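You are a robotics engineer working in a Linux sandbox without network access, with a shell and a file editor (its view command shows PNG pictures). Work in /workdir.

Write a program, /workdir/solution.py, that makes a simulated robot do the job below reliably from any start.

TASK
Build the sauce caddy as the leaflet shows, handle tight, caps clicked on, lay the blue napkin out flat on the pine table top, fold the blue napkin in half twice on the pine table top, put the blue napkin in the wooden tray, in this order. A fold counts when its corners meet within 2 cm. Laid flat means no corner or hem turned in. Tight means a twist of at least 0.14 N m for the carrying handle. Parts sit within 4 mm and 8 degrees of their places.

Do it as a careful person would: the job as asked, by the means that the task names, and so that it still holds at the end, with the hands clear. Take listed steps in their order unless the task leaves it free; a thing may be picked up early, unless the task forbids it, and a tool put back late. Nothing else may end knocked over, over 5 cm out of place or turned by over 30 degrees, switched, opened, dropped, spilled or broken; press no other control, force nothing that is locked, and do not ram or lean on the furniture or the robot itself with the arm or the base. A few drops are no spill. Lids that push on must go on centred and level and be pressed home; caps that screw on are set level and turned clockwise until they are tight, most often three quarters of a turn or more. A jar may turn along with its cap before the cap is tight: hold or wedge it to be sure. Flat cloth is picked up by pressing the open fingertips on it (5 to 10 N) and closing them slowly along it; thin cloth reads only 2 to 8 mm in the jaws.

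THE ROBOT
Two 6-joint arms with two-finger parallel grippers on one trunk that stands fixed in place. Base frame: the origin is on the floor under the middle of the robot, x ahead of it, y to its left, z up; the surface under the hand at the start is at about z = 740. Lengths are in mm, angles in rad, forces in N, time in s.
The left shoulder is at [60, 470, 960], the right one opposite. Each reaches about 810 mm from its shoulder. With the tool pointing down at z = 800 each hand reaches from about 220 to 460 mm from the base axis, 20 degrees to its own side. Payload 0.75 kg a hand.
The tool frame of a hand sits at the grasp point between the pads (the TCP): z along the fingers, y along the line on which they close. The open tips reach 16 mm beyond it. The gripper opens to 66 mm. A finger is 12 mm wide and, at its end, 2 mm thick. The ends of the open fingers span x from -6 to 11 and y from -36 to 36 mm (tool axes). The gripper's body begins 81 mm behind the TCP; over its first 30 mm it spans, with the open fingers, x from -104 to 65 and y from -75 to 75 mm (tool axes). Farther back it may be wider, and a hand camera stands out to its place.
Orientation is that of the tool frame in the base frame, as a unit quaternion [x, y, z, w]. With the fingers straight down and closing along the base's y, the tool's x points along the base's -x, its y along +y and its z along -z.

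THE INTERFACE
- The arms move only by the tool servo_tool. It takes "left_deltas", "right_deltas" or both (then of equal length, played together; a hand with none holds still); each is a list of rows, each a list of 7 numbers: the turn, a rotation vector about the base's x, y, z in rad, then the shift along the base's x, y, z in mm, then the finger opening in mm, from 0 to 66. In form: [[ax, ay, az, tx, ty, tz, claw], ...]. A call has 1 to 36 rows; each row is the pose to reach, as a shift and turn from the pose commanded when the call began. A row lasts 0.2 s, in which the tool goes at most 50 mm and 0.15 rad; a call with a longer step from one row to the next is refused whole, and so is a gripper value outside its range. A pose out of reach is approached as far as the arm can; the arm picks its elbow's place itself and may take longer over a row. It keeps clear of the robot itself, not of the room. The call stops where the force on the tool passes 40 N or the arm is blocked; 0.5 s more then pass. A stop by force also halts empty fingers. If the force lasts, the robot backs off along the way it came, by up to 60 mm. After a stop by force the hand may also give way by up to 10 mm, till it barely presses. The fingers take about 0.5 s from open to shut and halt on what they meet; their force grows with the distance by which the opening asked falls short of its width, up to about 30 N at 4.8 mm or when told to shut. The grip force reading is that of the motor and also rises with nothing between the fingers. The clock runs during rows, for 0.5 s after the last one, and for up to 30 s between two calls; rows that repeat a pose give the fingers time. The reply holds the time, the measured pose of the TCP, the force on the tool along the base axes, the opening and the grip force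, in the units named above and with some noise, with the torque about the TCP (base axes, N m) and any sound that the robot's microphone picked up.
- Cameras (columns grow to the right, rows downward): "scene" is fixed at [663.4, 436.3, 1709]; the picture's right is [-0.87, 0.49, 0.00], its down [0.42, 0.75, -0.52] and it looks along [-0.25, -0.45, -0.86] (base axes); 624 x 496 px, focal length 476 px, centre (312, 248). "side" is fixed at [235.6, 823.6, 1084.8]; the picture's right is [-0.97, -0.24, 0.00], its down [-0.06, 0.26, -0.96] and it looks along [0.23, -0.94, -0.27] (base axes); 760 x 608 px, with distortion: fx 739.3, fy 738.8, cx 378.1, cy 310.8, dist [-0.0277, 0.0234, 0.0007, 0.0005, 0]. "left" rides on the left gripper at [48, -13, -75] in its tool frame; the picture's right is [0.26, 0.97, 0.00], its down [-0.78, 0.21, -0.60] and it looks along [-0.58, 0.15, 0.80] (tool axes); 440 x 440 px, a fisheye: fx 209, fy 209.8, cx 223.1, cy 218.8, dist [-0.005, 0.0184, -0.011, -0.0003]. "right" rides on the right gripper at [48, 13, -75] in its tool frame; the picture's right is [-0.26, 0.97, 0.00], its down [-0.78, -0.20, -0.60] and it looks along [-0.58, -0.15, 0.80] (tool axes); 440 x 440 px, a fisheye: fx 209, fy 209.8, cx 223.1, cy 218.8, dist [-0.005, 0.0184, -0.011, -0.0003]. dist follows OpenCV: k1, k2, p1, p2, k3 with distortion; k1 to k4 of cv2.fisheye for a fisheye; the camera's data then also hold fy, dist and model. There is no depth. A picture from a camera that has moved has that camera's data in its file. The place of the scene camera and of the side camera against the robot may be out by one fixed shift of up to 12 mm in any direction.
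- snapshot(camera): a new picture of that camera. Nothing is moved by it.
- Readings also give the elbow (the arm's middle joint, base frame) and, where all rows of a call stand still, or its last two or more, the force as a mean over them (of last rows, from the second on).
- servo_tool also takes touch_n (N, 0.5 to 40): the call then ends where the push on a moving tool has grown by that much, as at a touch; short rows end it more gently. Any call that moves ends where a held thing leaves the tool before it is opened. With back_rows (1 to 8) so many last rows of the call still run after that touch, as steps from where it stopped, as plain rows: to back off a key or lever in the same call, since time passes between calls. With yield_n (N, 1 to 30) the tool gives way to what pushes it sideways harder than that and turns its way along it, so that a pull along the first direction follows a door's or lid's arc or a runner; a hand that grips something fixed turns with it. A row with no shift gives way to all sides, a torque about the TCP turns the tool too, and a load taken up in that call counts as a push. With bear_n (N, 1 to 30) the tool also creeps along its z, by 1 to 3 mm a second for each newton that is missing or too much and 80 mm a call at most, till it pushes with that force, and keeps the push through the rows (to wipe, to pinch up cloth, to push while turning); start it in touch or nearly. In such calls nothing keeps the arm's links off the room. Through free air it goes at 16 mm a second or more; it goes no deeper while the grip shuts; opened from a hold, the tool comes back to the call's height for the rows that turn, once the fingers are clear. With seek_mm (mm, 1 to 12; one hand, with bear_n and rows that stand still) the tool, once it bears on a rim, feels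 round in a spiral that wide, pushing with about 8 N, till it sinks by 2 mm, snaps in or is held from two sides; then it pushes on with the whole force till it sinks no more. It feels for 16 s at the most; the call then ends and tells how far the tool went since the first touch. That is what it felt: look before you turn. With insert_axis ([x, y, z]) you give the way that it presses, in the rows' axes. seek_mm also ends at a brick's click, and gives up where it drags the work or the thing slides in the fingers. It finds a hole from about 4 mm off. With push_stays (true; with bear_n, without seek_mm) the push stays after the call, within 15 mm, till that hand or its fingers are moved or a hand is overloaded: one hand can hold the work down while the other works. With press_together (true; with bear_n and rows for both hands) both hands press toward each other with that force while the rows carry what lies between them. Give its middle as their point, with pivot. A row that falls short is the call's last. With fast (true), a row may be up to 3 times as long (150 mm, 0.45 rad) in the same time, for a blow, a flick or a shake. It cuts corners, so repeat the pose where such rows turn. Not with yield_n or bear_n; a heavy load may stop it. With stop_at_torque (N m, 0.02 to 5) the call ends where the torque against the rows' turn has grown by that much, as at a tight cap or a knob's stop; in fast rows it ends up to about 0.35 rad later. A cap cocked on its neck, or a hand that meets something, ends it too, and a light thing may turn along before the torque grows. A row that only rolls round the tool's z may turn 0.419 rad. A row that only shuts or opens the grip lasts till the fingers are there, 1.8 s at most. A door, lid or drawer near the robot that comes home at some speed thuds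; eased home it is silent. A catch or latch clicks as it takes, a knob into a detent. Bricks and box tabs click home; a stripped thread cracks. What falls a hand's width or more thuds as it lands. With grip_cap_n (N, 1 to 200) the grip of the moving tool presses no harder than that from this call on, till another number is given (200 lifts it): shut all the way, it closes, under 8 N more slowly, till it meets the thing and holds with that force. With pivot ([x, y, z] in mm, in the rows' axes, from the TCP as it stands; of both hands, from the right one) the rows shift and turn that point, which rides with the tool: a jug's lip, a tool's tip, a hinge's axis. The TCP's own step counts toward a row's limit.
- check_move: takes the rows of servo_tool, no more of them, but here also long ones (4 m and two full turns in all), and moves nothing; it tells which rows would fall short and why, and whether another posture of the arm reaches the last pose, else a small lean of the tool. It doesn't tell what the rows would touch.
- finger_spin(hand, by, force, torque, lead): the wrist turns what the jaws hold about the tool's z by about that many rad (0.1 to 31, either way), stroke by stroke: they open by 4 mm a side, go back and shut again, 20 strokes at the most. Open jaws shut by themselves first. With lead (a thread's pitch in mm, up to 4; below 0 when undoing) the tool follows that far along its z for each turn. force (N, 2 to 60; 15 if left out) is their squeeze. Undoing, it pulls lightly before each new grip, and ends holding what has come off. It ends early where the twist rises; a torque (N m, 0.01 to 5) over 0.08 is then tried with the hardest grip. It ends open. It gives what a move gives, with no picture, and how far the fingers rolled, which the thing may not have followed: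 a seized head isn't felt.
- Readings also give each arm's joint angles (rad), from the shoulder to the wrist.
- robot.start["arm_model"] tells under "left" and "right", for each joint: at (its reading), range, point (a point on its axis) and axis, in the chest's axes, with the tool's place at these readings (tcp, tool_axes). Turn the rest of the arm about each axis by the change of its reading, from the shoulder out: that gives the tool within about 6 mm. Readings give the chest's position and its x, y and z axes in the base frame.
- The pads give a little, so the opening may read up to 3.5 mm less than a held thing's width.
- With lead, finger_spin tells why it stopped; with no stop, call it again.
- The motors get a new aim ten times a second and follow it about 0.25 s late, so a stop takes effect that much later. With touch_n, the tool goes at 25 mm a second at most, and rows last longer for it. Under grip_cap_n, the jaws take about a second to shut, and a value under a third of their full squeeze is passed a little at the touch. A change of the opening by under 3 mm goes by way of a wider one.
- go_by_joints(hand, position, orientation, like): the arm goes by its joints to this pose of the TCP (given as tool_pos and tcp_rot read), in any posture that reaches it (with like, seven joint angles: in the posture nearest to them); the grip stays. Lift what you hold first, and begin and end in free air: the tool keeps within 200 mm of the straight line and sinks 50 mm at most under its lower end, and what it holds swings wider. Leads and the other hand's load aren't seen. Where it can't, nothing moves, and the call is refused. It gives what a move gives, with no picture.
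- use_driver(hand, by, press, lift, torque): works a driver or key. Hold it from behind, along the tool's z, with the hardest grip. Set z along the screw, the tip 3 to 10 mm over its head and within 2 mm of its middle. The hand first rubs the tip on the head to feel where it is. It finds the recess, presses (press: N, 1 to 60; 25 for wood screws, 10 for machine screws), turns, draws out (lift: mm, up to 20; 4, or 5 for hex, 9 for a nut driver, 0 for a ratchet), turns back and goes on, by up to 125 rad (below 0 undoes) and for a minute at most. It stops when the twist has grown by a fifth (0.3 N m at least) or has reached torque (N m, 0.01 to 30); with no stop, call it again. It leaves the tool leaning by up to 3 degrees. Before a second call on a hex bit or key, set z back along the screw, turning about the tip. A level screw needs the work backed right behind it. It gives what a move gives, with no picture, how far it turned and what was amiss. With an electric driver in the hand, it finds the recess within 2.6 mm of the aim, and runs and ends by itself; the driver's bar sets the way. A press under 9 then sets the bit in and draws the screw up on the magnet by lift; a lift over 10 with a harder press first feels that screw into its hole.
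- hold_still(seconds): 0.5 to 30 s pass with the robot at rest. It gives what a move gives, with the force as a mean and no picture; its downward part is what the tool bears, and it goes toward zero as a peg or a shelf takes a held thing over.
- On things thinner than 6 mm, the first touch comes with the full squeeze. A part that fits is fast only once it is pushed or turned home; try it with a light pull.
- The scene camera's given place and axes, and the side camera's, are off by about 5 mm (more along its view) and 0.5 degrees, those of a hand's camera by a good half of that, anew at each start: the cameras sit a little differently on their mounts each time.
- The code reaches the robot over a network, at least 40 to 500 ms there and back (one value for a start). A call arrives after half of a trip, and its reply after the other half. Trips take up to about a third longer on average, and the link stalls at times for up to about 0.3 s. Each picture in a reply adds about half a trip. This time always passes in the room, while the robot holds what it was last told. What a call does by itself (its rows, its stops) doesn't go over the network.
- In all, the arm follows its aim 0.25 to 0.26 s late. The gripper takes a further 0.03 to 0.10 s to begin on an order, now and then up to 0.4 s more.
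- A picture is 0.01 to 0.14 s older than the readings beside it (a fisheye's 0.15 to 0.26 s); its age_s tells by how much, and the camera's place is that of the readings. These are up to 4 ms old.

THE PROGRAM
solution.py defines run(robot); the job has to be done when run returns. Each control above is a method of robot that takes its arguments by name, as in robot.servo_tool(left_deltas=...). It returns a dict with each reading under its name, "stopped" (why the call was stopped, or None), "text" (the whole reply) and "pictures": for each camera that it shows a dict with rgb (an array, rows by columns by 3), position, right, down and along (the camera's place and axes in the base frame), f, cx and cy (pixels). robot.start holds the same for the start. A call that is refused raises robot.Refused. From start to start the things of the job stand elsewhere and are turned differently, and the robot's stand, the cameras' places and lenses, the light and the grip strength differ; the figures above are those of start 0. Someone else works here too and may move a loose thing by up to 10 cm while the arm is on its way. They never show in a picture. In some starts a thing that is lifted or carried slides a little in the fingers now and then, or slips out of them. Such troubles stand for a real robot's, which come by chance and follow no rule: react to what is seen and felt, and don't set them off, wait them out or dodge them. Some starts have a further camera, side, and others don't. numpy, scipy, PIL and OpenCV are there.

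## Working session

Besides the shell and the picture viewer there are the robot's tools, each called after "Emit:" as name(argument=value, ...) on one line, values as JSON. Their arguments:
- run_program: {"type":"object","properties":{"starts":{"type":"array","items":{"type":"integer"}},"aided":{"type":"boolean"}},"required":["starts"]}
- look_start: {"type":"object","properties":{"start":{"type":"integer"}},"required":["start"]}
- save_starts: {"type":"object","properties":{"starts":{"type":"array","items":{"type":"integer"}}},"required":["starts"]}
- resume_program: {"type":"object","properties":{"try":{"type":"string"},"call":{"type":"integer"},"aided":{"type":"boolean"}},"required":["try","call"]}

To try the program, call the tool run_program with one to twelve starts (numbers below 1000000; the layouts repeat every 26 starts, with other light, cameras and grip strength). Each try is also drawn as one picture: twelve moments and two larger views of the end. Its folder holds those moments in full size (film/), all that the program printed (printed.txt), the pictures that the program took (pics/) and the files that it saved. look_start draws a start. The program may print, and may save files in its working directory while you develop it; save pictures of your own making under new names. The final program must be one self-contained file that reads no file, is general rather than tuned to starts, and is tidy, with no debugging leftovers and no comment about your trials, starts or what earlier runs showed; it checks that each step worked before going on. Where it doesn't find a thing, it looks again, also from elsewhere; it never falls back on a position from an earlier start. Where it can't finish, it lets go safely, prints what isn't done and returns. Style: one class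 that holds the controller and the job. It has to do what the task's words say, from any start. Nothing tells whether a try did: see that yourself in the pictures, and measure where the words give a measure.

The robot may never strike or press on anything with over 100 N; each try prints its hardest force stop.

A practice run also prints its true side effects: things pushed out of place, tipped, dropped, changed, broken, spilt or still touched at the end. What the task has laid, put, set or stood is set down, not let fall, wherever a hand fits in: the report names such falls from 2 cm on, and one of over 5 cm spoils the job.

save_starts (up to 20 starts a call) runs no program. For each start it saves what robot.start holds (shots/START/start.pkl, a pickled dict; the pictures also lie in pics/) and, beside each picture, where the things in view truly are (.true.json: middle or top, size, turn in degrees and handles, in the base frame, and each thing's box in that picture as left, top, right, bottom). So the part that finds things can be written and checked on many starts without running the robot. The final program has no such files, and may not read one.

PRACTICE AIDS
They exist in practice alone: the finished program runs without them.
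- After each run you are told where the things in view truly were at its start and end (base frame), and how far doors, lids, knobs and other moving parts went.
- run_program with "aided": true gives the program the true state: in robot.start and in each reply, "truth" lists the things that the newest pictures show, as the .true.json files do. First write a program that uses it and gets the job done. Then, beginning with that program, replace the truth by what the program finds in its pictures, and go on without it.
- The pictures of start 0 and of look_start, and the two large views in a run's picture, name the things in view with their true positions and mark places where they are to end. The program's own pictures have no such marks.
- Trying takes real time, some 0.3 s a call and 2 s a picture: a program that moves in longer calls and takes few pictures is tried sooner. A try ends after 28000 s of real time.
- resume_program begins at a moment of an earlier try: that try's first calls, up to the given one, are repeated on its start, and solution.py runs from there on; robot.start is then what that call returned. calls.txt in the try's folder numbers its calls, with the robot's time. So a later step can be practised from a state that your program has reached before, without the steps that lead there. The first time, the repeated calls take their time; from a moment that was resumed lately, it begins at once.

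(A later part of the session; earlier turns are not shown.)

```bash
cd /workdir; ls; ls src dev; wc -l src/*; ls runs | tail -20
```

```text
dev
pics
runs
shots
solution.py
src
start0
v
dev:
__pycache__
base0.py
base1.py
bc.py
body
build.py
cal1.pkl
cal1.py
cal2.py
cal3.py
cal4.py
cal5.py
cal6.py
cl
cx.py
ed.py
fc.py
fr.py
hooks.py
keep15.pkl
lay.py
lg
m1.py
m2.py
m3.py
m4.py
mont.py
nl
plan0.py
pm
q.py
replay.py
s1.py
s2.py
sol.py
src_bak1
t.py
tm
tr.py
traced.txt
vis0.py
vis1.py
vis2.py
wrap.py

src:
10_geometry.py
20_vision.py
25_cloth.py
30_room.py
50_motion.py
60_seeing.py
70_planning.py
80_caddy.py
85_napkin.py
99_run.py
   183 src/10_geometry.py
   375 src/20_vision.py
   131 src/25_cloth.py
    66 src/30_room.py
   151 src/50_motion.py
   267 src/60_seeing.py
   143 src/70_planning.py
   325 src/80_caddy.py
   370 src/85_napkin.py
     3 src/99_run.py
  2014 total
042_start23
043_start23
044_start23
045_start23
046_start23
047_start23
048_start23
049_start23
050_start0
050_start1
050_start10
050_start2
050_start20
050_start3
050_start4
050_start5
050_start6
050_start7
050_start8
050_start9
```

```bash
cd /workdir; cat src/85_napkin.py
```

```text
    # ------------------------------------------------------------ handling cloth

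    def fingertips(self, hand):
        pos, rot = self.tool(hand)
        return pos + rot @ FINGERTIP

    def upright(self, hand):
        """The tool's rotation, were it to point straight down."""
        return pointing(bearing(self.tool(hand)[1][:, 1]) - np.pi / 2)

    def leaning(self, hand, point, rot):
        """The tool's pose with its fingertips at a point, leaning out as far as reach demands."""
        axis = unit(np.cross(point - SHOULDER[hand], UP))
        for lean in np.arange(0, 1.2, .04):
            leant = turn(axis * lean) @ rot
            pose = point - leant @ FINGERTIP, leant
            q = self.joints_for(hand, pose)
            if q[1] < JOINT_HIGH[1] - .01 and q[2] > JOINT_LOW[2] + .15:
                break
        return pose

    def lead(self, ways, speed=.6, rest=1):
        """Leads fingertips along ways of (point, rotation); tells whether all got there with cloth."""
        tracks = {}
        for hand, way in ways.items():
            start = (self.fingertips(hand), self.tool(hand)[1])
            tracks[hand] = self.line(hand, [self.leaning(hand, *pose) for a, b in zip([start, *way], way)
                                            for pose in between(a, b, 3)])
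        if self.apart(tracks) > 0:
            self.follow(tracks, speed, rest)
        return self.holds(ways) and all(norm(self.fingertips(hand) - way[-1][0]) < 35
                                        for hand, way in ways.items())

    def lift(self, hands, height, speed=.6):
        return self.lead({hand: [(self.fingertips(hand) + UP * height, self.tool(hand)[1])]
                          for hand in hands}, speed)

    def holds(self, hands):
        return all(self.gap(hand) > .7 and self.arms[hand].gap == 0 for hand in hands)

    def look_past_arms(self, name):
        """A view in which the arms and the caddy are masked."""
        view = self.isolate(self.look(name), self.things['table'])
        for hand in set(HANDS) - {name}:
            centres, radii = self.arm_spheres(hand, [self.joints(hand)])
            sizes = (radii + 12) * view.focal[0] / norm(centres[0] - view.pos)
            for pixel, size in zip(np.clip(project(view, centres[0]), -2000, 2000), sizes):
                for mask in (view.free, view.real):
                    cv2.circle(mask, pixel.astype(int).tolist(), int(size) + 1, 0, -1)
        return view

    def view_napkin(self):
        """The napkin's outline, as the fixed camera and both hands see it from above."""
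        for _ in range(4):
            poses, near = {}, self.napkin
            for hand in HANDS:
                place = np.array([np.clip(near[0], 340, 400), near[1] + 230 * SIDE[hand], TABLE + 240])
                poses[hand] = self.leaning(hand, place, pointing(-1.4 * SIDE[hand], .55))
                self.arms[hand].gap = OPEN
            self.swing_to(poses, rest=2)
            views = [self.look_past_arms(name) for name in ('scene', *HANDS)]
            outline = cloth_outline(views, at_height(near, TABLE + 2), 300, 450, 2)
            self.draw('view', views, outline)
            if outline is None:
                views = self.overview() + self.sweep()
                outline = cloth_outline(views, self.things['table'].pos + UP * 2, 350, 700, 5)
            if outline is not None:
                self.napkin = outline.mean(0)
                if norm(self.napkin - near) < 130 and len(views) == 3:
                    return outline
        raise RuntimeError('the napkin is not to be found')

    def pinch_options(self, hand, spot):
        """Costs and poses for setting the fingertips on a spot, the best first."""
        poses, penalties = [], []
        for step, tilt in product(range(24), (0, .15, .3, .5, .7, .9, -.15, -.3, -.5, -.7, -.9)):
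            rot = pointing(bearing(spot.along) + step * np.pi / 12, tilt)
            poses.append(pinch_pose(spot.pos, rot))
            wrist = poses[-1][0] - rot[:, 2] * HAND_LENGTH
            penalties.append(spot.strict * abs(wrap(step * np.pi / 12, np.pi)) + 1.5 * abs(tilt)
                             + 5 * ramp(abs(self.joints_for(hand, poses[-1])[5]), 1.6, 2.6)
                             + 5 * ramp(wrist[0], 260, 220))
        cost = self.awkwardness(hand, poses, OPEN, HOVER) + penalties
        return [(cost[i], poses[i]) for i in np.argsort(cost)[:25] if np.isfinite(cost[i])]

    def pinch_poses(self, spots):
        """The cost of getting at these spots, one for each hand named, and the poses for it."""
        best = (np.inf, None)
        for choice in product(*[self.pinch_options(hand, spot) for hand, spot in spots.items()]):
            cost, poses = sum(c[0] for c in choice), dict(zip(spots, (c[1] for c in choice)))
            if cost < best[0]:
                room = self.apart({hand: [self.joints_for(hand, pose)] for hand, pose in poses.items()})
                cost += 3 * np.exp(-room / 25) if room > 20 else np.inf
            if cost < best[0]:
                best = (cost, poses)
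        return best

    def share_out(self, *spots):
        """The cost of getting at one spot or two, and which hand is to take which."""
        choices = [dict(zip(hands, spots)) for hands in permutations(HANDS)]
        costs = [self.pinch_poses(choice)[0] for choice in choices]
        return min(costs), choices[np.argmin(costs)]

    def hover(self, spots):
        """Brings the hands to just above their spots; tells whether they can get there."""
        _, poses = self.pinch_poses(spots)
        if poses is None:
            return False
        for hand in set(HANDS) - set(spots):
            self.park(hand)
        for hand, spot in spots.items():
            self.arms[hand].gap = spot.width
            spot.rot = turn(np.cross(unit(spot.anchor), UP) * spot.dip) @ poses[hand][1]
        self.swing_to({hand: self.overhead(hand, pose, TABLE + 130) for hand, pose in poses.items()})
        self.follow({hand: self.line(hand, [raised(pose, 45)]) for hand, pose in poses.items()}, .6, rest=2)
        return all(norm(self.tool(hand)[0] - raised(pose, 45)[0]) < 25 for hand, pose in poses.items())

    def rub(self, spots, gap, force):
        """Presses the fingertips on the cloth, level, and shuts or opens them along it."""
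        bearing_down = dict(bear_n=force, insert_axis=[0, 0, -1])
        for hand, spot in spots.items():
            self.settle(hand, raised(pinch_pose(spot.pos, spot.rot), 8), 2.)
        self.stay(spots, 6, **bearing_down)
        for _ in range(2):
            closing = {hand: self.tool(hand)[1][:, 1] for hand in spots}
            self.send({hand: [(np.zeros(3), turn(np.cross(UP, y) * (y[2] - spots[hand].rot[2, 1])))] * 3
                       for hand, y in closing.items()}, **bearing_down)
        self.slide_fingers(spots, gap, {hand: spot.anchor for hand, spot in spots.items()}, **bearing_down)

    def pinch(self, spots):
        """Pinches the cloth up from just above; tells whether all the hands hold it."""
        self.rub(spots, 0., 5)
        return self.lift(spots, 15, .3)

    def stroke(self, *spots):
        _, spots = self.share_out(*spots)
        if self.hover(spots):
            self.rub(spots, OPEN, 4)
            self.hang('stroked')
        self.lift(spots, 80)

    def release(self, hands, anchors=None):
        self.slide_fingers(hands, 30., anchors)
        self.lift(hands, 100, .4)

    def give_up_hold(self):
        """Lowers whatever cloth a hand still holds onto the table, and lets go of it."""
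        holding = [hand for hand in HANDS if self.holds([hand])]
        if holding:
            self.lead({hand: [(at_height(self.fingertips(hand), TABLE + 25), self.tool(hand)[1])]
                       for hand in holding})
            self.slide_fingers(holding, 40.)
        for hand in HANDS:
            if self.fingertips(hand)[2] < TABLE + 80:
                self.lift([hand], 100)

    # ------------------------------------------------------------ laying the napkin flat

    def choose_bench(self):
        """The middle of a free patch of table, within reach of both hands, to spread the napkin on."""
        places = grid((420, 0, TABLE), 30, 300, 5)
        patches = places[:, None] + grid(UP * 5, NAPKIN / 2, NAPKIN / 2, 30)
        room = np.min([distance_to(self.things[name], patches).min(1) - margin
                       for name, margin in (('table', 15), ('tray', 35), ('leaflet', 20))
                       if self.things[name].pos is not None], 0)
        wish = (390, min(0, self.things['table'].pos[1] + 130), TABLE)
        return places[(norm(places - wish) - 10 * np.minimum(room, 0)).argmin()]

    def trail(self, hand):
        """Lets the cloth hang from one hand, and draws it out along the table."""
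        def way(*stations):
            return {hand: [(self.bench + (0, y * SIDE[hand], z), pointing(-1.3 * SIDE[hand]))
                           for y, z in stations]}

        return (self.lift([hand], 150, 1.) and self.lead(way((-230, 400)), 1., rest=4)
                and self.lead(way((-60, 290), (175, 30), (195, 8))))

    def hang_out(self):
        """Raises the cloth with both hands and brings them side by side, leaning apart as need be."""
        chord = self.fingertips('left') - self.fingertips('right')
        start = (self.fingertips('right') + chord / 2, rot_z(bearing(chord) - np.pi / 2))
        end, ways = (self.bench + UP * 335, np.eye(3)), {}
        for lean in (.2, .4, .6, .8):
            holds = {hand: (np.array([0, SIDE[hand] * norm(chord) / 2, 0]),
                            rot_x(-lean * SIDE[hand]) @ start[1].T @ self.upright(hand)) for hand in HANDS}
            if self.apart({hand: [self.joints_for(hand, self.leaning(hand, *compose(raised(end, -300), hold)))]
                           for hand, hold in holds.items()}) > 25:
                break
        for hand, hold in holds.items():
            now = compose(invert(start), (self.fingertips(hand), self.tool(hand)[1]))
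            ways[hand] = list(map(compose, between(start, end, 4), between(now, hold, 4)))
        return self.lead(ways) and {hand: hold[1] for hand, hold in holds.items()}

    def spread(self, sense):
        """Lets the cloth hang taut between both hands; lays it out toward the robot, or away at -1."""
        def span():
            return norm(self.fingertips('left') - self.fingertips('right'))

        def ways(*stations):
            return {hand: [(np.array([x, self.bench[1] + SIDE[hand] * span() / 2, TABLE + z]), rot)
                           for x, z in stations] for hand, rot in rots.items()}

        rots = self.lift(HANDS, 120) and self.hang_out()
        if not rots:
            return False
        for hand in HANDS * 2:
            before = span()
            self.stay([hand], 14, bear_n=3, insert_axis=[0, SIDE[hand], 0])
            if span() < before + 12 or not self.holds(HANDS):
                break
        self.hang('taut')
        depth = np.interp(span(), (180, 255, 350), (310, 275, 210))
        first = max(self.bench[0] + sense * 205, 220)
        return (self.lead(ways((first, depth + 30)), rest=4)
                and self.lead(ways(*[(first - sense * run, z) for run, z in
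                                     ((10, depth), (105, depth - 35), (310, 20), (330, 6))])))

    def take_by_hem(self, outline, crease, depth, least, flip):
        """Spreads the cloth by the ends of what looks most like a hem; tells whether that was done."""
        for pair in likely_hems(outline, crease)[:4]:
            cost, spots = self.share_out(*[corner_spot(corner, depth) for corner in pair.ends])
            self.say('PAIR', round(pair.score, 2), [c.pos[:2].round().tolist() for c in pair.ends], cost)
            if pair.score > least and cost < 16:
                chord = spots['left'].pos - spots['right'].pos
                beyond = (outline.mean(0) - spots['right'].pos) @ np.cross(chord, UP) > 0
                return self.hover(spots) and self.pinch(spots) and self.spread(1 if beyond != flip else -1)
        return None

    def take_by_tip(self, outline, depth):
        """Trails the cloth by a corner that sticks far out."""
        corners = sorted(corners_of(outline), key=lambda c: 30 * c.angle - norm(c.pos - outline.mean(0)))
        middle = Record(pos=outline.mean(0), inward=FAR)
        for corner in [*corners, middle]:
            cost, spots = self.share_out(corner_spot(corner, depth))
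            if cost < 7:
                return self.hover(spots) and self.pinch(spots) and self.trail(*spots)
        raise RuntimeError('no hand can get at the napkin')

    def smooth(self, corners):
        """Stretches the napkin along both diagonals and strokes its corners out."""
        for ends in (corners[::2], corners[1::2]):
            self.stroke(*[stroke_spot(end, unit(end - corners.mean(0)), .7) for end in ends])

    def lay_flat(self):
        """Takes the napkin up and lays it out anew until it lies flat; gives its corners."""
        self.heap = np.zeros((0, 3))
        crease, before, depth = None, 0., 26
        for attempt in range(16):
            outline = self.view_napkin()
            square = flaw(outline, FLAT, FLAT) < 60 and norm(self.napkin - self.bench) < 60
            self.say('FLAW', flaw(outline, FLAT, FLAT), sides_of(quadrangle(outline)).round())
            if square:
                self.smooth(quadrangle(outline))
                outline = self.view_napkin()
                self.say('FLAW', flaw(outline, FLAT, FLAT), sides_of(quadrangle(outline)).round())
                if flaw(outline, FLAT, FLAT) < 13:
                    return quadrangle(outline)
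            share = area(outline) / NAPKIN ** 2
            stuck = crease is not None and share < min(.62, 1.08 * before)
            done = None if stuck else self.take_by_hem(outline, crease, depth, .3 if attempt else 1.5, square)
            crease = self.fingertips('left')[0] if done else None
            if done is None:
                done = self.take_by_tip(outline, depth)
            if done:
                self.napkin = self.bench
                self.release([hand for hand in HANDS if self.holds([hand])])
            self.give_up_hold()
            before, depth = share, 26 if done else 26 + (depth - 16) % 30
        raise RuntimeError('the napkin would not lie flat')

    # ------------------------------------------------------------ folding and putting away

    def measure_corner(self, views, corner):
        return self.measure(views, corner, [0, 0, .04, 15, 15, 0], reaches=(22, 14, 8, 5))

    def take_hem(self, corners, lip, offset):
        """Pinches up a lip of the hem, with each hand at an offset from its corner."""
        spots = {hand: hem_spot(corner, lip, offset) for hand, corner in corners.items()}
        if not self.hover(spots):
            return False
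        for hand, corner in corners.items():
            if self.measure_corner([self.look_past_arms(hand)], corner) < .1:
                return False
            spots[hand].pos = hem_spot(corner, lip, offset).pos
        return self.pinch(spots)

    def fold(self, corners, toward, flanks, lip, offset, short):
        """Lays one hem on the other, setting it down short by as much as it will then roll out."""
        def ways(*stations):
            return {hand: [(start + (inside(targets[hand], lip + short, offset) - start) * share + UP * z,
                            rots[hand]) for share, z in stations] for hand, start in starts.items()}

        targets = {hand: corner_of(corners, toward, flank) for hand, flank in flanks.items()}
        if not self.take_hem({hand: corner_of(corners, -toward, flank) for hand, flank in flanks.items()},
                             lip, offset):
            return False
        self.hang('held')
        starts = {hand: at_height(self.fingertips(hand), TABLE) for hand in flanks}
        rots = {hand: self.tool(hand)[1] for hand in flanks}
        if not self.lead(ways((.2, 50), (.4, 88), (.55, 100), (.7, 90)), .4, rest=2):
            return False
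        views = [self.look_past_arms(name) for name in ('scene', *flanks)]
        for target in targets.values():
            self.measure_corner(views, target)
        if not (self.lead(ways((.87, 58), (.98, 28), (1, 12)), .35) and self.lead(ways((1, 12)), .3)):
            return False
        self.hang('down')
        self.release(flanks, {hand: -target.rot[:, 0] for hand, target in targets.items()})
        self.hang('off')
        for offset in (35,) if len(flanks) == 2 else (110, 35):
            self.stroke(*[stroke_spot(inside(target, 24, offset), target.rot[:, 0])
                          for target in targets.values()])
        self.stroke(*[stroke_spot(inside(target, 8, 0), target.rot @ rot_z(target.side * .8)[:, 0])
                      for target in targets.values()])
        self.napkin = corners.mean(0) + toward * NAPKIN / 4
        return True

    def draw_into_tray(self, corners):
        """Takes the folded napkin by its back and draws it, low, over the tray's rim."""
        hand, tray, back = 'right', self.things['tray'], corner_of(corners, -LEFT, -FAR)
        self.find_tray()
        if not self.take_hem({hand: back}, 40, HALVED / 2):
            return False
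        self.hang('held')
        start, rot = at_height(self.fingertips(hand), TABLE), back.rot.T @ self.upright(hand)
        entry = least_turned(tray.rot, rot_z(bearing(tray.pos - start)))
        rim = tray.pos - entry[:, 0] * 70
        curve = CubicHermiteSpline((0, 1), (start, rim), norm(rim - start) * np.array([back.rot, entry]) @ FAR)
        way = [(curve(t) + UP * 45, rot_z(bearing(curve(t, 1))) @ rot) for t in np.linspace(0, 1, 9)[1:]]
        if not self.lead({hand: way}, .4):
            return False
        self.hang('rim')
        way = [(tray.pos + entry @ (x, 0, z), entry @ rot) for x, z in ((0, 45), (26, 30), (32, 14))]
        if not self.lead({hand: way}, .3):
            return False
        self.release([hand], {hand: -entry[:, 0]})
        self.hang('laid')
        self.stroke(stroke_spot(tray.pos + entry @ (-16, back.side * 20, 0), -entry[:, 0]))
        self.napkin = tray.pos
        return True

    def find_tray(self):
        """Measures the tray anew; gives the views of it."""
        tray = self.things['tray']
        for _ in range(3):
            if tray.pos is None:
                self.locate(tray)
            close = self.look_at(tray.pos, grid(tray.pos + UP * 270, 120, 120, 60))
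            views = [self.look_past_arms('scene')] + [close] * bool(close)
            if self.recheck(views, tray):
                return views
            tray.pos = None
        raise RuntimeError('the tray is not to be found')

    def folded(self, length):
        """The napkin's corners if it lies neatly folded to this length, else None."""
        outline = self.view_napkin()
        self.say('FLAW', flaw(outline, HALVED, length), sides_of(quadrangle(outline)).round())
        return quadrangle(outline) if flaw(outline, HALVED, length) < 45 else None

    def fold_twice(self, corners):
        """Folds the far hem onto the near one, then the right end onto the left; gives the corners."""
        if not self.fold(corners, -FAR, {'left': LEFT, 'right': -LEFT}, 26, 40, 14):
            return None
        corners = self.folded(FLAT)
        hand = 'right' if self.napkin[1] < 60 else 'left'
        if corners is None or not self.fold(corners, LEFT, {hand: -FAR}, 32, 50, 12):
            return None
        return self.folded(HALVED)
```

```bash
cd /workdir; cat src/10_geometry.py src/25_cloth.py src/30_room.py src/50_motion.py
```

```text
"""Builds the sauce caddy, then spreads the napkin, folds it twice and lays it in the tray.

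Lengths are in mm and angles in rad. A pose is a position and a rotation matrix in the base
frame. The arms and cameras are calibrated against the things on the table at the start, and
every thing is looked at again just before and after it is handled.
"""
from itertools import permutations, product
from types import SimpleNamespace as Record

import cv2
import numpy as np
from scipy.interpolate import CubicHermiteSpline
from scipy.ndimage import gaussian_filter1d, minimum_filter1d
from scipy.spatial import KDTree
from scipy.spatial.transform import Rotation

FAR, LEFT, UP = np.eye(3)
TABLE = 740.
GAMMA = 1.9

# The robot.
HANDS = ('left', 'right')
SIDE = {'left': 1, 'right': -1}
OTHER = {'left': 'right', 'right': 'left'}
SHOULDER = {hand: np.array([60., 470. * SIDE[hand], 960.]) for hand in HANDS}
UPPER_ARM, CRANK, FOREARM, HAND_LENGTH = 305.94, 0.1974, 300., 199.7
JOINT_LOW = np.array([-2.9, -1.7, 0.52, -2.9, -1.7, -2.9])
JOINT_HIGH = np.array([2.9, 1.205, 2.9, 2.9, 2.08, 2.9])
OPEN, HOVER = 66., 55.
FINGERTIP = np.array([3.7, 0., 16.])
TILTS = np.array([0, .15, .3, .45, .6, .7, .8, .9, 1., 1.2, 1.45, -.15, -.3, -.5])
# The inner and outer edge of the shut finger on the tool's +y side: (outward along y, tip, root).
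FINGER_EDGES = [(-1, (-2.7, .15, 12), (-19.7, 5, -35)), (1, (9.35, 2.85, 12), (14.7, 14.65, -15))]
# The left hand's first views: its place, the spot it points at, its heading. The right mirrors it.
SURVEY = [(330, 540, 1090, 430, 440, -.3), (500, 600, 1040, 520, 420, -1.4),
          (540, 340, 1020, 530, 290, -2.2), (390, 380, 980, 400, 240, -.4),
          (320, 230, 1110, 450, 170, -.2), (400, 50, 1050, 500, -20, -.5),
          (410, 100, 990, 450, 190, 1.), (470, 310, 1010, 620, 300, 0.)]

# The things. Round ones are given by their outline, as (radius, height) from the foot up.
PROFILE = {
    'bottle': [(20.5, 0), (22.5, 2), (22.5, 72), (12, 83), (12, 93.5), (10.5, 95)],
    'cap': [(15.6, 0), (15.8, 14), (5, 15), (2.3, 32)],
    'salt': [(20.5, 0), (22.5, 2), (22.5, 69), (17, 74.5), (8, 76)],
    'handle': [(12, 0), (12, 12), (6, 13), (6, 114), (10, 114), (15, 120), (15, 136), (10, 142)],
}
CYLINDERS = {'bottle': [(22.5, 0, 78), (12, 78, 95)], 'cap': [(16, 0, 14), (5, 14, 32)],
             'salt': [(22.5, 0, 76)], 'handle': [(12, 0, 12), (6, 12, 114), (15, 114, 142)]}
# Where each part is gripped: the height on it, that point's place in the tool frame, the width there.
GRASP = {'bottle': (90., (3, 0, 11), 24.), 'cap': (8., (3, 0, 11), 32.),
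         'salt': (62., (3, 0, 9), 45.), 'handle': (128., (0, 0, 4), 30.)}
BOX = {'caddy': (68., 68., 28.), 'tray': (110., 110., 22.), 'table': (350., 700., 0.)}
WELL_OFFSET, WELL_RADIUS, WELL_FLOOR = 36., 23.4, 8.
CAP_SEAT = 84.
NAPKIN, FLAT, HALVED = 300., 295., 147.
LEAFLET_HALF, LEAFLET_LEAN, LEAFLET_HEIGHT, LEAFLET_DEPTH = 210., 152., 265., 193.
SAUCES = ('green', 'yellow', 'red')
# The leaflet's plan, seen from above with the caddy's brass plate toward -y.
WELL_OF = {'red': (-1, 1), 'yellow': (1, 1), 'green': (-1, -1), 'white': (1, -1)}


# ---------------------------------------------------------------- geometry

def rot_x(angle):
    c, s = np.cos(angle), np.sin(angle)
    return np.array([[1., 0, 0], [0, c, -s], [0, s, c]])


def rot_y(angle):
    c, s = np.cos(angle), np.sin(angle)
    return np.array([[c, 0, s], [0, 1., 0], [-s, 0, c]])


def rot_z(angle):
    c, s = np.cos(angle), np.sin(angle)
    return np.array([[c, -s, 0], [s, c, 0], [0, 0, 1.]])


def turn(vector):
    return cv2.Rodrigues(np.array(vector, float))[0]


def turn_vector(rot):
    return Rotation.from_matrix(rot).as_rotvec()


def norm(v):
    return np.linalg.norm(v, axis=-1)


def unit(v):
    return v / (norm(v)[..., None] + 1e-9)


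def bearing(v):
    return np.arctan2(v[1], v[0])


def wrap(angle, period=2 * np.pi):
    return (angle + period / 2) % period - period / 2


def least_turned(rot, former):
    """Of the four rotations in which a square looks the same, the nearest to the former one."""
    return rot_z(wrap(bearing((rot @ former.T)[:, 0]), np.pi / 2)) @ former


def at_height(point, z):
    return np.array([point[0], point[1], z], float)


def compose(a, b):
    return a[0] + a[1] @ b[0], a[1] @ b[1]


def invert(pose):
    return -pose[0] @ pose[1], pose[1].T


def ring(radius, z, count):
    angle = np.arange(count) * 2 * np.pi / count
    return np.c_[radius * np.cos(angle), radius * np.sin(angle), np.full(count, float(z))]


def grid(centre, half_x, half_y, step):
    x, y = np.meshgrid(np.arange(-half_x, half_x + .1, step), np.arange(-half_y, half_y + .1, step))
    return np.c_[x.ravel(), y.ravel(), np.zeros(x.size)] + centre


def pointing(heading, tilt=0., spin=0.):
    """A tool that points down, tilted toward the heading, then spun about its own z."""
    return rot_z(heading) @ rot_y(np.pi - tilt) @ rot_z(spin)


def aimed(direction, heading):
    """A tool that points along the direction, with its camera looking toward the heading."""
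    z = unit(direction)
    y = unit(np.cross(rot_z(heading)[:, 0], z))
    return np.c_[np.cross(y, z), y, z]


def arm_frames(hand, q):
    """Elbow, wrist and tool rotation at the joint angles q."""
    sign = -SIDE[hand]
    upper = rot_z(sign * q[0]) @ rot_y(q[1] + CRANK)
    fore = upper @ rot_y(q[2] - CRANK)
    elbow = SHOULDER[hand] + upper[:, 2] * UPPER_ARM
    rot = fore @ rot_z(sign * q[3]) @ rot_y(q[4]) @ rot_z(sign * q[5])
    return elbow, elbow + fore[:, 2] * FOREARM, rot


def forward(hand, q):
    _, wrist, rot = arm_frames(hand, q)
    return wrist + rot[:, 2] * HAND_LENGTH, rot


def inverse(hand, pos, rot, roll=0.):
    """Joint angles for a pose, the forearm's nearest to roll; beyond reach, the stretched arm's."""
    sign = -SIDE[hand]
    wrist = pos - rot[:, 2] * HAND_LENGTH - SHOULDER[hand]
    span = norm(wrist)
    heading, pitch = bearing(wrist), np.arccos(wrist[2] / span)
    excess = UPPER_ARM ** 2 - FOREARM ** 2
    upper = pitch - np.arccos(min(1., (span ** 2 + excess) / (2 * UPPER_ARM * span)))
    fore = pitch + np.arccos(np.clip((span ** 2 - excess) / (2 * FOREARM * span), -1, 1))
    m = (rot_z(heading) @ rot_y(fore)).T @ rot
    bend = 1 if np.cos(sign * np.arctan2(m[1, 2], m[0, 2]) - roll) > 0 else -1
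    return np.array([sign * heading, upper - CRANK, fore - upper + CRANK,
                     sign * bearing(bend * m[:, 2]), bend * np.arccos(np.clip(m[2, 2], -1, 1)),
                     sign * np.arctan2(bend * m[2, 1], -bend * m[2, 0])])


def within_limits(q):
    return ((q > JOINT_LOW) & (q < JOINT_HIGH)).all(-1)


def between(a, b, count):
    """Evenly spaced poses after a, up to b."""
    swing = turn_vector(b[1] @ a[1].T)
    return [(a[0] + (b[0] - a[0]) * t, turn(swing * t) @ a[1])
            for t in np.arange(1, count + 1) / count]



# ---------------------------------------------------------------- the napkin's shape

def cloth_at(views, points):
    """Which points look like cloth in all the views that can tell."""
    cloth = bare = 0
    for view in views:
        pixels = project(view, points)
        weight = sample(view.real, pixels) * view.focal[0] / norm(points - view.pos)
        cloth += weight * sample(view.maps['cloth'], pixels)
        bare += weight * sample(view.maps['bare'], pixels)
    return cloth > len(views) * bare + .1


def cloth_outline(views, centre, half_x, half_y, step):
    """The largest patch of cloth on a level, as points 1 mm apart that run anticlockwise."""
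    points = grid(centre, half_x, half_y, step).reshape(-1, int(2 * half_x / step) + 1, 3)
    mask = cv2.morphologyEx(cloth_at(views, points).astype(np.uint8), cv2.MORPH_OPEN, np.ones((3, 3)))
    contours, _ = cv2.findContours(mask, cv2.RETR_EXTERNAL, cv2.CHAIN_APPROX_NONE)
    contour = max(contours, key=cv2.contourArea, default=None)
    if contour is None or cv2.contourArea(contour) * step ** 2 < 600:
        return None
    edge = gaussian_filter1d(points[contour[::-1, 0, 1], contour[::-1, 0, 0]], 1, axis=0, mode='wrap')
    run = np.cumsum(norm(edge - np.roll(edge, 1, 0)))
    return np.transpose([np.interp(np.arange(run[-1]), run, axis, period=run[-1]) for axis in edge.T])


def area(outline):
    return np.cross(outline, np.roll(outline, -1, 0))[:, 2].sum() / 2


def edge_line(run):
    """A point on the straight line through a run of points, and its direction along the run."""
    dx, dy, x, y = cv2.fitLine(run[:, :2].astype(np.float32), cv2.DIST_HUBER, 0, .01, .01).ravel()
    direction = np.array([dx, dy, 0.])
    return np.array([x, y, run[0, 2]]), direction * np.sign((run[-1] - run[0]) @ direction)


def crossing(line, other):
    return line[0] + line[1] * (np.cross(other[0] - line[0], other[1])[2]
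                                / (np.cross(line[1], other[1])[2] + 1e-9))


def corners_of(outline):
    """The outline's salient corners, anticlockwise."""
    ahead, behind = np.roll(outline, -24, 0) - outline, np.roll(outline, 24, 0) - outline
    angles = (bearing(behind.T) - bearing(ahead.T)) % (2 * np.pi)
    corners = []
    for index in np.flatnonzero((angles < 2.6) & (angles == minimum_filter1d(angles, 41, mode='wrap'))):
        first, second = [edge_line(outline[(index + sign * np.arange(8, 45)) % len(outline)])
                         for sign in (1, -1)]
        pos = crossing(first, second)
        blunt = norm(outline[index] - pos)
        angle = (bearing(second[1]) - bearing(first[1])) % (2 * np.pi)
        corners.append(Record(index=index, pos=pos if blunt < 7 else outline[index], angle=angle,
                              inward=rot_z(angle / 2) @ first[1], blunt=blunt))
    return corners


def quadrangle(outline):
    """Where the four straight sides that fit an outline meet, anticlockwise."""
    box = cv2.boxPoints(cv2.minAreaRect(outline[:, :2].astype(np.float32)))
    ends = sorted(norm(outline[:, :2] - corner).argmin() for corner in box)
    sides = [edge_line(outline[np.linspace(a, b, 60)[6:-6].astype(int) % len(outline)])
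             for a, b in zip(ends, [*ends[1:], ends[0] + len(outline)])]
    return np.array([crossing(sides[k - 1], sides[k]) for k in range(4)])


def corner_of(corners, hem, flank):
    """The corner between the sides that face these two ways; its frame's x points out over the hem."""
    facings = unit(np.cross(np.roll(corners, -1, 0) - corners, UP))
    k = (facings @ hem).argmax()
    side = int(np.cross(hem, flank)[2])
    return Record(name='corner', kind='corner', colour='cloth', side=side,
                  pos=corners[(k + (side > 0)) % 4], rot=rot_z(bearing(facings[k])))


def inside(corner, from_hem, from_flank):
    return at_height(corner.pos - corner.rot @ (from_hem, corner.side * from_flank, 0), TABLE)


def sides_of(corners):
    return norm(np.roll(corners, -1, 0) - corners)


def flaw(outline, width, length):
    """By how much an outline misses a rectangle of this size: in a side, a diagonal or a corner."""
    corners = quadrangle(outline)
    diagonals = norm(corners[:2] - corners[2:])
    return max(*abs(np.sort(sides_of(corners)) - (width, width, length, length)),
               abs(diagonals[0] - diagonals[1]) / 2, *norm(outline[:, None] - corners).min(0))


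def likely_hems(outline, crease):
    """Pairs of corners with a long, straight edge between them, the most like a hem first.

    Edges along the crease, the line by which the cloth was last held, count for less.
    """
    pairs = []
    for a, b in permutations(corners_of(outline), 2):
        length = norm(b.pos - a.pos)
        run = np.roll(outline, -a.index, 0)[:(b.index - a.index) % len(outline)]
        bulge = (run - a.pos) @ np.cross(unit(b.pos - a.pos), UP)
        score = min(length, 290) / 100 - max(length - 315, 0) / 15 - bulge.max() / 30 + bulge.min() / 80
        for corner in (a, b):
            score -= max(corner.angle - 1.6, .3 * (1.4 - corner.angle), 0) + min(corner.blunt, 10) / 30
        if crease is not None and max(abs(a.pos[0] - crease), abs(b.pos[0] - crease)) < 60:
            score -= 2
        if length > 165 and score > 0:
            pairs.append(Record(score=score, ends=(a, b)))
    return sorted(pairs, key=lambda pair: -pair.score)


def corner_spot(corner, depth):
    """Where and how to pinch up a ridge just inside a corner."""
    return Record(pos=corner.pos + corner.inward * depth, along=corner.inward, width=48., strict=1.5,
                  anchor=np.zeros(3), dip=0.)


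def hem_spot(corner, lip, offset):
    """Where and how to pin the cloth with one finger and sweep a lip of the hem up against it."""
    width = lip + 12
    return Record(pos=inside(corner, lip - width / 2, offset), along=corner.rot[:, 1], width=width,
                  strict=9, anchor=-corner.rot[:, 0], dip=.03)


def stroke_spot(edge, outward, pull=0.):
    """Where and how to pin the cloth with one finger and stroke it out to its edge with the other."""
    return Record(pos=edge - outward * (66 + 28 * pull), along=np.cross(UP, outward), width=1., strict=9,
                  anchor=-outward * (1 + pull), dip=-.08)

# ---------------------------------------------------------------- room to move

def hand_spheres(hand, gap):
    """Spheres (x, y, z, radius) that cover the gripper, in the tool frame."""
    spheres = [(-12, 0, -112, 34), (-75, 0, -116, 28), (-97, 0, -116, 28), (0, 0, -150, 42),
               (0, 0, -200, 45), (53, -13 * SIDE[hand], -84, 17), (-20, 0, -92, 16), (20, 0, -92, 16)]
    spheres += [(0, y, -85, 23) for y in np.linspace(-60, 60, 7)]
    for z, y, radius, xs in ((12, 1, 4, (0, 7)), (0, 4.5, 5, (-3, 3, 8)), (-14, 8.5, 7, (-6, 8)),
                             (-29, 14, 11, (-9, 12)), (-48, 17, 13, (-13, 16)), (-66, 17, 13, (-14, 14))):
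        spheres += [(x, side * (gap / 2 + y), z, radius) for x in xs for side in (-1, 1)]
    return np.array(spheres, float)


def thing_spheres(thing):
    if thing.kind == 'caddy':
        return np.c_[grid(UP * 22, 50, 50, 25), np.full(25, 22)]
    return np.array([(0, 0, z, radius) for radius, low, high in CYLINDERS[thing.kind]
                     for z in np.linspace(low + radius, max(low + radius, high - radius / 2), 4)])


def block_distance(excess):
    return norm(np.maximum(excess, 0)) + np.minimum(excess.max(-1), 0)


def distance_to(thing, points):
    local = (points - thing.pos) @ thing.rot
    x, y, z = np.moveaxis(local, -1, 0)
    if thing.kind == 'table':
        return BOX['table'][0] - x
    if thing.kind == 'leaflet':
        face = (z * LEAFLET_LEAN - x * LEAFLET_HEIGHT) / np.hypot(LEAFLET_LEAN, LEAFLET_HEIGHT)
        depth = np.max([face, x - LEAFLET_DEPTH, z - LEAFLET_HEIGHT], 0)
        return block_distance(np.stack([depth, abs(y) - LEAFLET_HALF], -1)) - 8
    if thing.kind == 'tray':
        half, _, top = BOX['tray']
        return block_distance(np.stack([abs(np.maximum(abs(x), abs(y)) - half + 3) - 3, z - top], -1))
    if thing.kind == 'caddy':
        return block_distance(abs(local) - BOX['caddy'])
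    return np.min([block_distance(np.stack([np.hypot(x, y) - radius, np.maximum(low - z, z - high)], -1))
                   for radius, low, high in CYLINDERS[thing.kind]], 0)


def hull_points(thing):
    if thing.kind in BOX:
        local = np.vstack([grid(UP * z, 1, 1, .5) for z in (0, 1)]) * BOX[thing.kind]
    else:
        local = np.vstack([ring(radius, z, 12) for radius, z in PROFILE[thing.kind]])
    return local @ thing.rot.T + thing.pos


def raised(pose, height):
    return pose[0] + UP * height, pose[1]


def pinch_pose(point, rot):
    """The tool's pose with its fingertips on the table."""
    return at_height(point, TABLE + 5 * abs(rot[2, 0])) - rot @ FINGERTIP, rot


def grasp_on(kind, pose, heading, tilt):
    """The tool's pose for gripping a round thing that has this pose."""
    height, between_pads, _ = GRASP[kind]
    rot = pointing(heading, tilt)
    return compose(pose, (UP * height - rot @ between_pads, rot))


class Job:
    """Controls the robot and does the job. A step that can't be done raises RuntimeError."""

    def __init__(self, robot):
        self.robot = robot
        self.reading = dict(robot.start)
        self.snaps = 0
        self.things = {}
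        self.heap = np.zeros((0, 3))
        self.bench = self.napkin = None
        self.cameras = {}
        self.arms = {}
        for name, picture in robot.start['pictures'].items():
            camera = self.cameras[name] = Record(pine=None, mount=self.camera_pose(picture))
            if name in HANDS:
                camera.mount = compose(invert(self.read_pose(name)), camera.mount)
                camera.error = unknown([.006] * 3 + [3, 3, 6])
                self.arms[name] = Record(
                    error=unknown([.025, .02, .02, .06, .04, .05, 5, 5, 5]), gap=OPEN, load=None,
                    play=np.radians([.08, .5, .4, .15, .25, .1]), slack=np.zeros(6))
            else:
                camera.error = unknown([.009] * 3 + [8, 8, 12])

    # ------------------------------------------------------------ moving

    def call(self, control, **arguments):
        reply = getattr(self.robot, control)(**arguments)
        self.reading.update(reply)
        self.snaps += any(line.startswith('heard') and 'snap' in line for line in reply['text'].split('\n'))
        self.follow_up()
        return reply

    def read_pose(self, hand):
        return (np.array(self.reading[hand + '_tool_pos'], float),
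                Rotation.from_quat(self.reading[hand + '_tcp_rot']).as_matrix())

    def gap(self, hand):
        return self.reading[hand + '_finger_gap']

    def joints(self, hand):
        return inverse(hand, *self.read_pose(hand), self.reading[hand + '_joint angles'][4])

    def joints_for(self, hand, pose, roll=0.):
        error = self.arms[hand].error.value
        return inverse(hand, pose[0] - error[6:], pose[1], roll) - error[:6]

    def tool(self, hand, joints=None):
        """Where the tool truly is, now or at these joint readings."""
        error = self.arms[hand].error.value
        pos, rot = forward(hand, (self.joints(hand) if joints is None else joints) + error[:6])
        return pos + error[6:], rot

    def send(self, steps, **options):
        """Plays (shift, turn) steps, counted from the present command, in calls of legal size."""
        still = (np.zeros(3), np.eye(3))
        rows = {hand: [still] for hand in steps}
        for row in zip(*steps.values()):
            count = 1 + int(max(max(norm(pos - done[-1][0]) / 49.5,
                                    norm(turn_vector(rot @ done[-1][1].T)) / .148)
                                for (pos, rot), done in zip(row, rows.values())))
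            for step, done in zip(row, rows.values()):
                done += between(done[-1], step, count)
        for first in range(0, max(map(len, rows.values())) - 1, 36):
            reply = self.call('servo_tool', **options, **{
                hand + '_deltas': [np.r_[turn_vector(rot @ done[first][1].T), pos - done[first][0],
                                         self.arms[hand].gap].tolist()
                                   for pos, rot in done[first + 1:first + 37]]
                for hand, done in rows.items()})
            if reply['stopped'] or 'out of reach' in reply['text']:
                return {**reply, 'stopped': reply['stopped'] or 'out of reach'}
        return reply

    def stay(self, hands, rows, **options):
        return self.send({hand: [(np.zeros(3), np.eye(3))] * rows for hand in hands}, **options)

    def grip(self, hand, gap, **options):
        self.arms[hand].gap = gap
        return self.stay([hand], 4, **options)

    def slide_fingers(self, hands, gap, anchors=None, **options):
        """Opens or shuts the fingers slowly; the finger that lies toward a hand's anchor stays put."""
        for _ in range(4):
            count = int(max(abs(gap - self.gap(hand)) for hand in hands) / 4) + 2
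            rows = {}
            for hand in hands:
                gaps = np.clip([*np.linspace(self.gap(hand), gap, count)[1:], gap, gap], 0, OPEN)
                shifts = np.outer((self.gap(hand) - gaps) / 2, anchors[hand] if anchors else np.zeros(3))
                rows[hand + '_deltas'] = np.c_[0 * shifts, shifts, gaps].tolist()
                self.arms[hand].gap = gap
            if not self.call('servo_tool', **rows, **options)['stopped']:
                break

    def follow(self, tracks, speed=1., rest=0, **options):
        """Moves along tracks of joint angles, leading each joint by the lag its friction causes."""
        poses = [[forward(hand, q) for q in track] for hand, track in tracks.items()]
        lengths = np.max([[max(norm(b[0] - a[0]) / 36, norm(turn_vector(b[1] @ a[1].T)) / .11)
                           for a, b in zip(way, way[1:])] for way in poses], 0)
        marks = np.r_[0, np.cumsum(lengths + 1e-6)]
        time = np.linspace(0, 1, int(marks[-1] / speed) + 3)[1:]
        eased = marks[-1] * (time - .1 * np.sin(2 * np.pi * time) - .025 * np.sin(4 * np.pi * time))
        steps, before = {}, {}
        for hand, track in tracks.items():
            arm, start = self.arms[hand], self.read_pose(hand)
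            before[hand], last, steps[hand] = arm.slack, track[0], []
            for q in np.transpose([np.interp(eased, marks, joint) for joint in np.transpose(track)]):
                arm.slack = np.clip(arm.slack + (q - last) / .0015, -1, 1)
                pos, rot = forward(hand, q + (arm.slack - before[hand]) * arm.play)
                steps[hand].append((pos - start[0], rot @ start[1].T))
                last = q
            steps[hand] += steps[hand][-1:] * rest
        reply = self.send(steps, **options)
        if not (reply['stopped'] or options) and marks[-1] < 5:
            for hand, track in tracks.items():
                arm = self.arms[hand]
                reversal = (arm.slack - before[hand]) * (abs(track[-1] - track[0]) > .02)
                short = np.clip(track[-1] - self.joints(hand), -.012, .012)
                arm.play = np.clip(arm.play + .07 * reversal * short, 0, .022)
        return reply

    def line(self, hand, poses, start=None):
        """The track that leads straight from pose to pose."""
        track = [self.joints(hand) if start is None else start]
        for a, b in zip([self.tool(hand, track[0]), *poses], poses):
            for pose in between(a, b, 12):
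                track.append(self.joints_for(hand, pose, track[-1][3]))
        return track

    def swing(self, hand, pose):
        """The track on which all joints turn evenly to a pose."""
        return list(np.linspace(self.joints(hand), self.joints_for(hand, pose), 25))

    def move(self, hand, *poses, **options):
        return self.follow({hand: self.line(hand, poses)}, **options)

    def settle(self, hand, pose, tolerance=1.5, tries=4):
        """Moves to a pose, and on until the soft arm has really got there."""
        for _ in range(tries):
            pos, rot = self.tool(hand)
            if (norm((pose[0] - pos) * (1, 1, .4)) < tolerance
                    and norm(turn_vector(pose[1] @ rot.T)) < .015 * tolerance):
                return True
            if self.move(hand, pose, speed=.5, rest=1)['stopped']:
                break
        return False

    def empty_hands(self):
        return [hand for hand in HANDS if self.arms[hand].gap > 0]

    def rest_pose(self, hand):
        return np.array([290., 600. * SIDE[hand], 1060.]), pointing(.3 * SIDE[hand])
```

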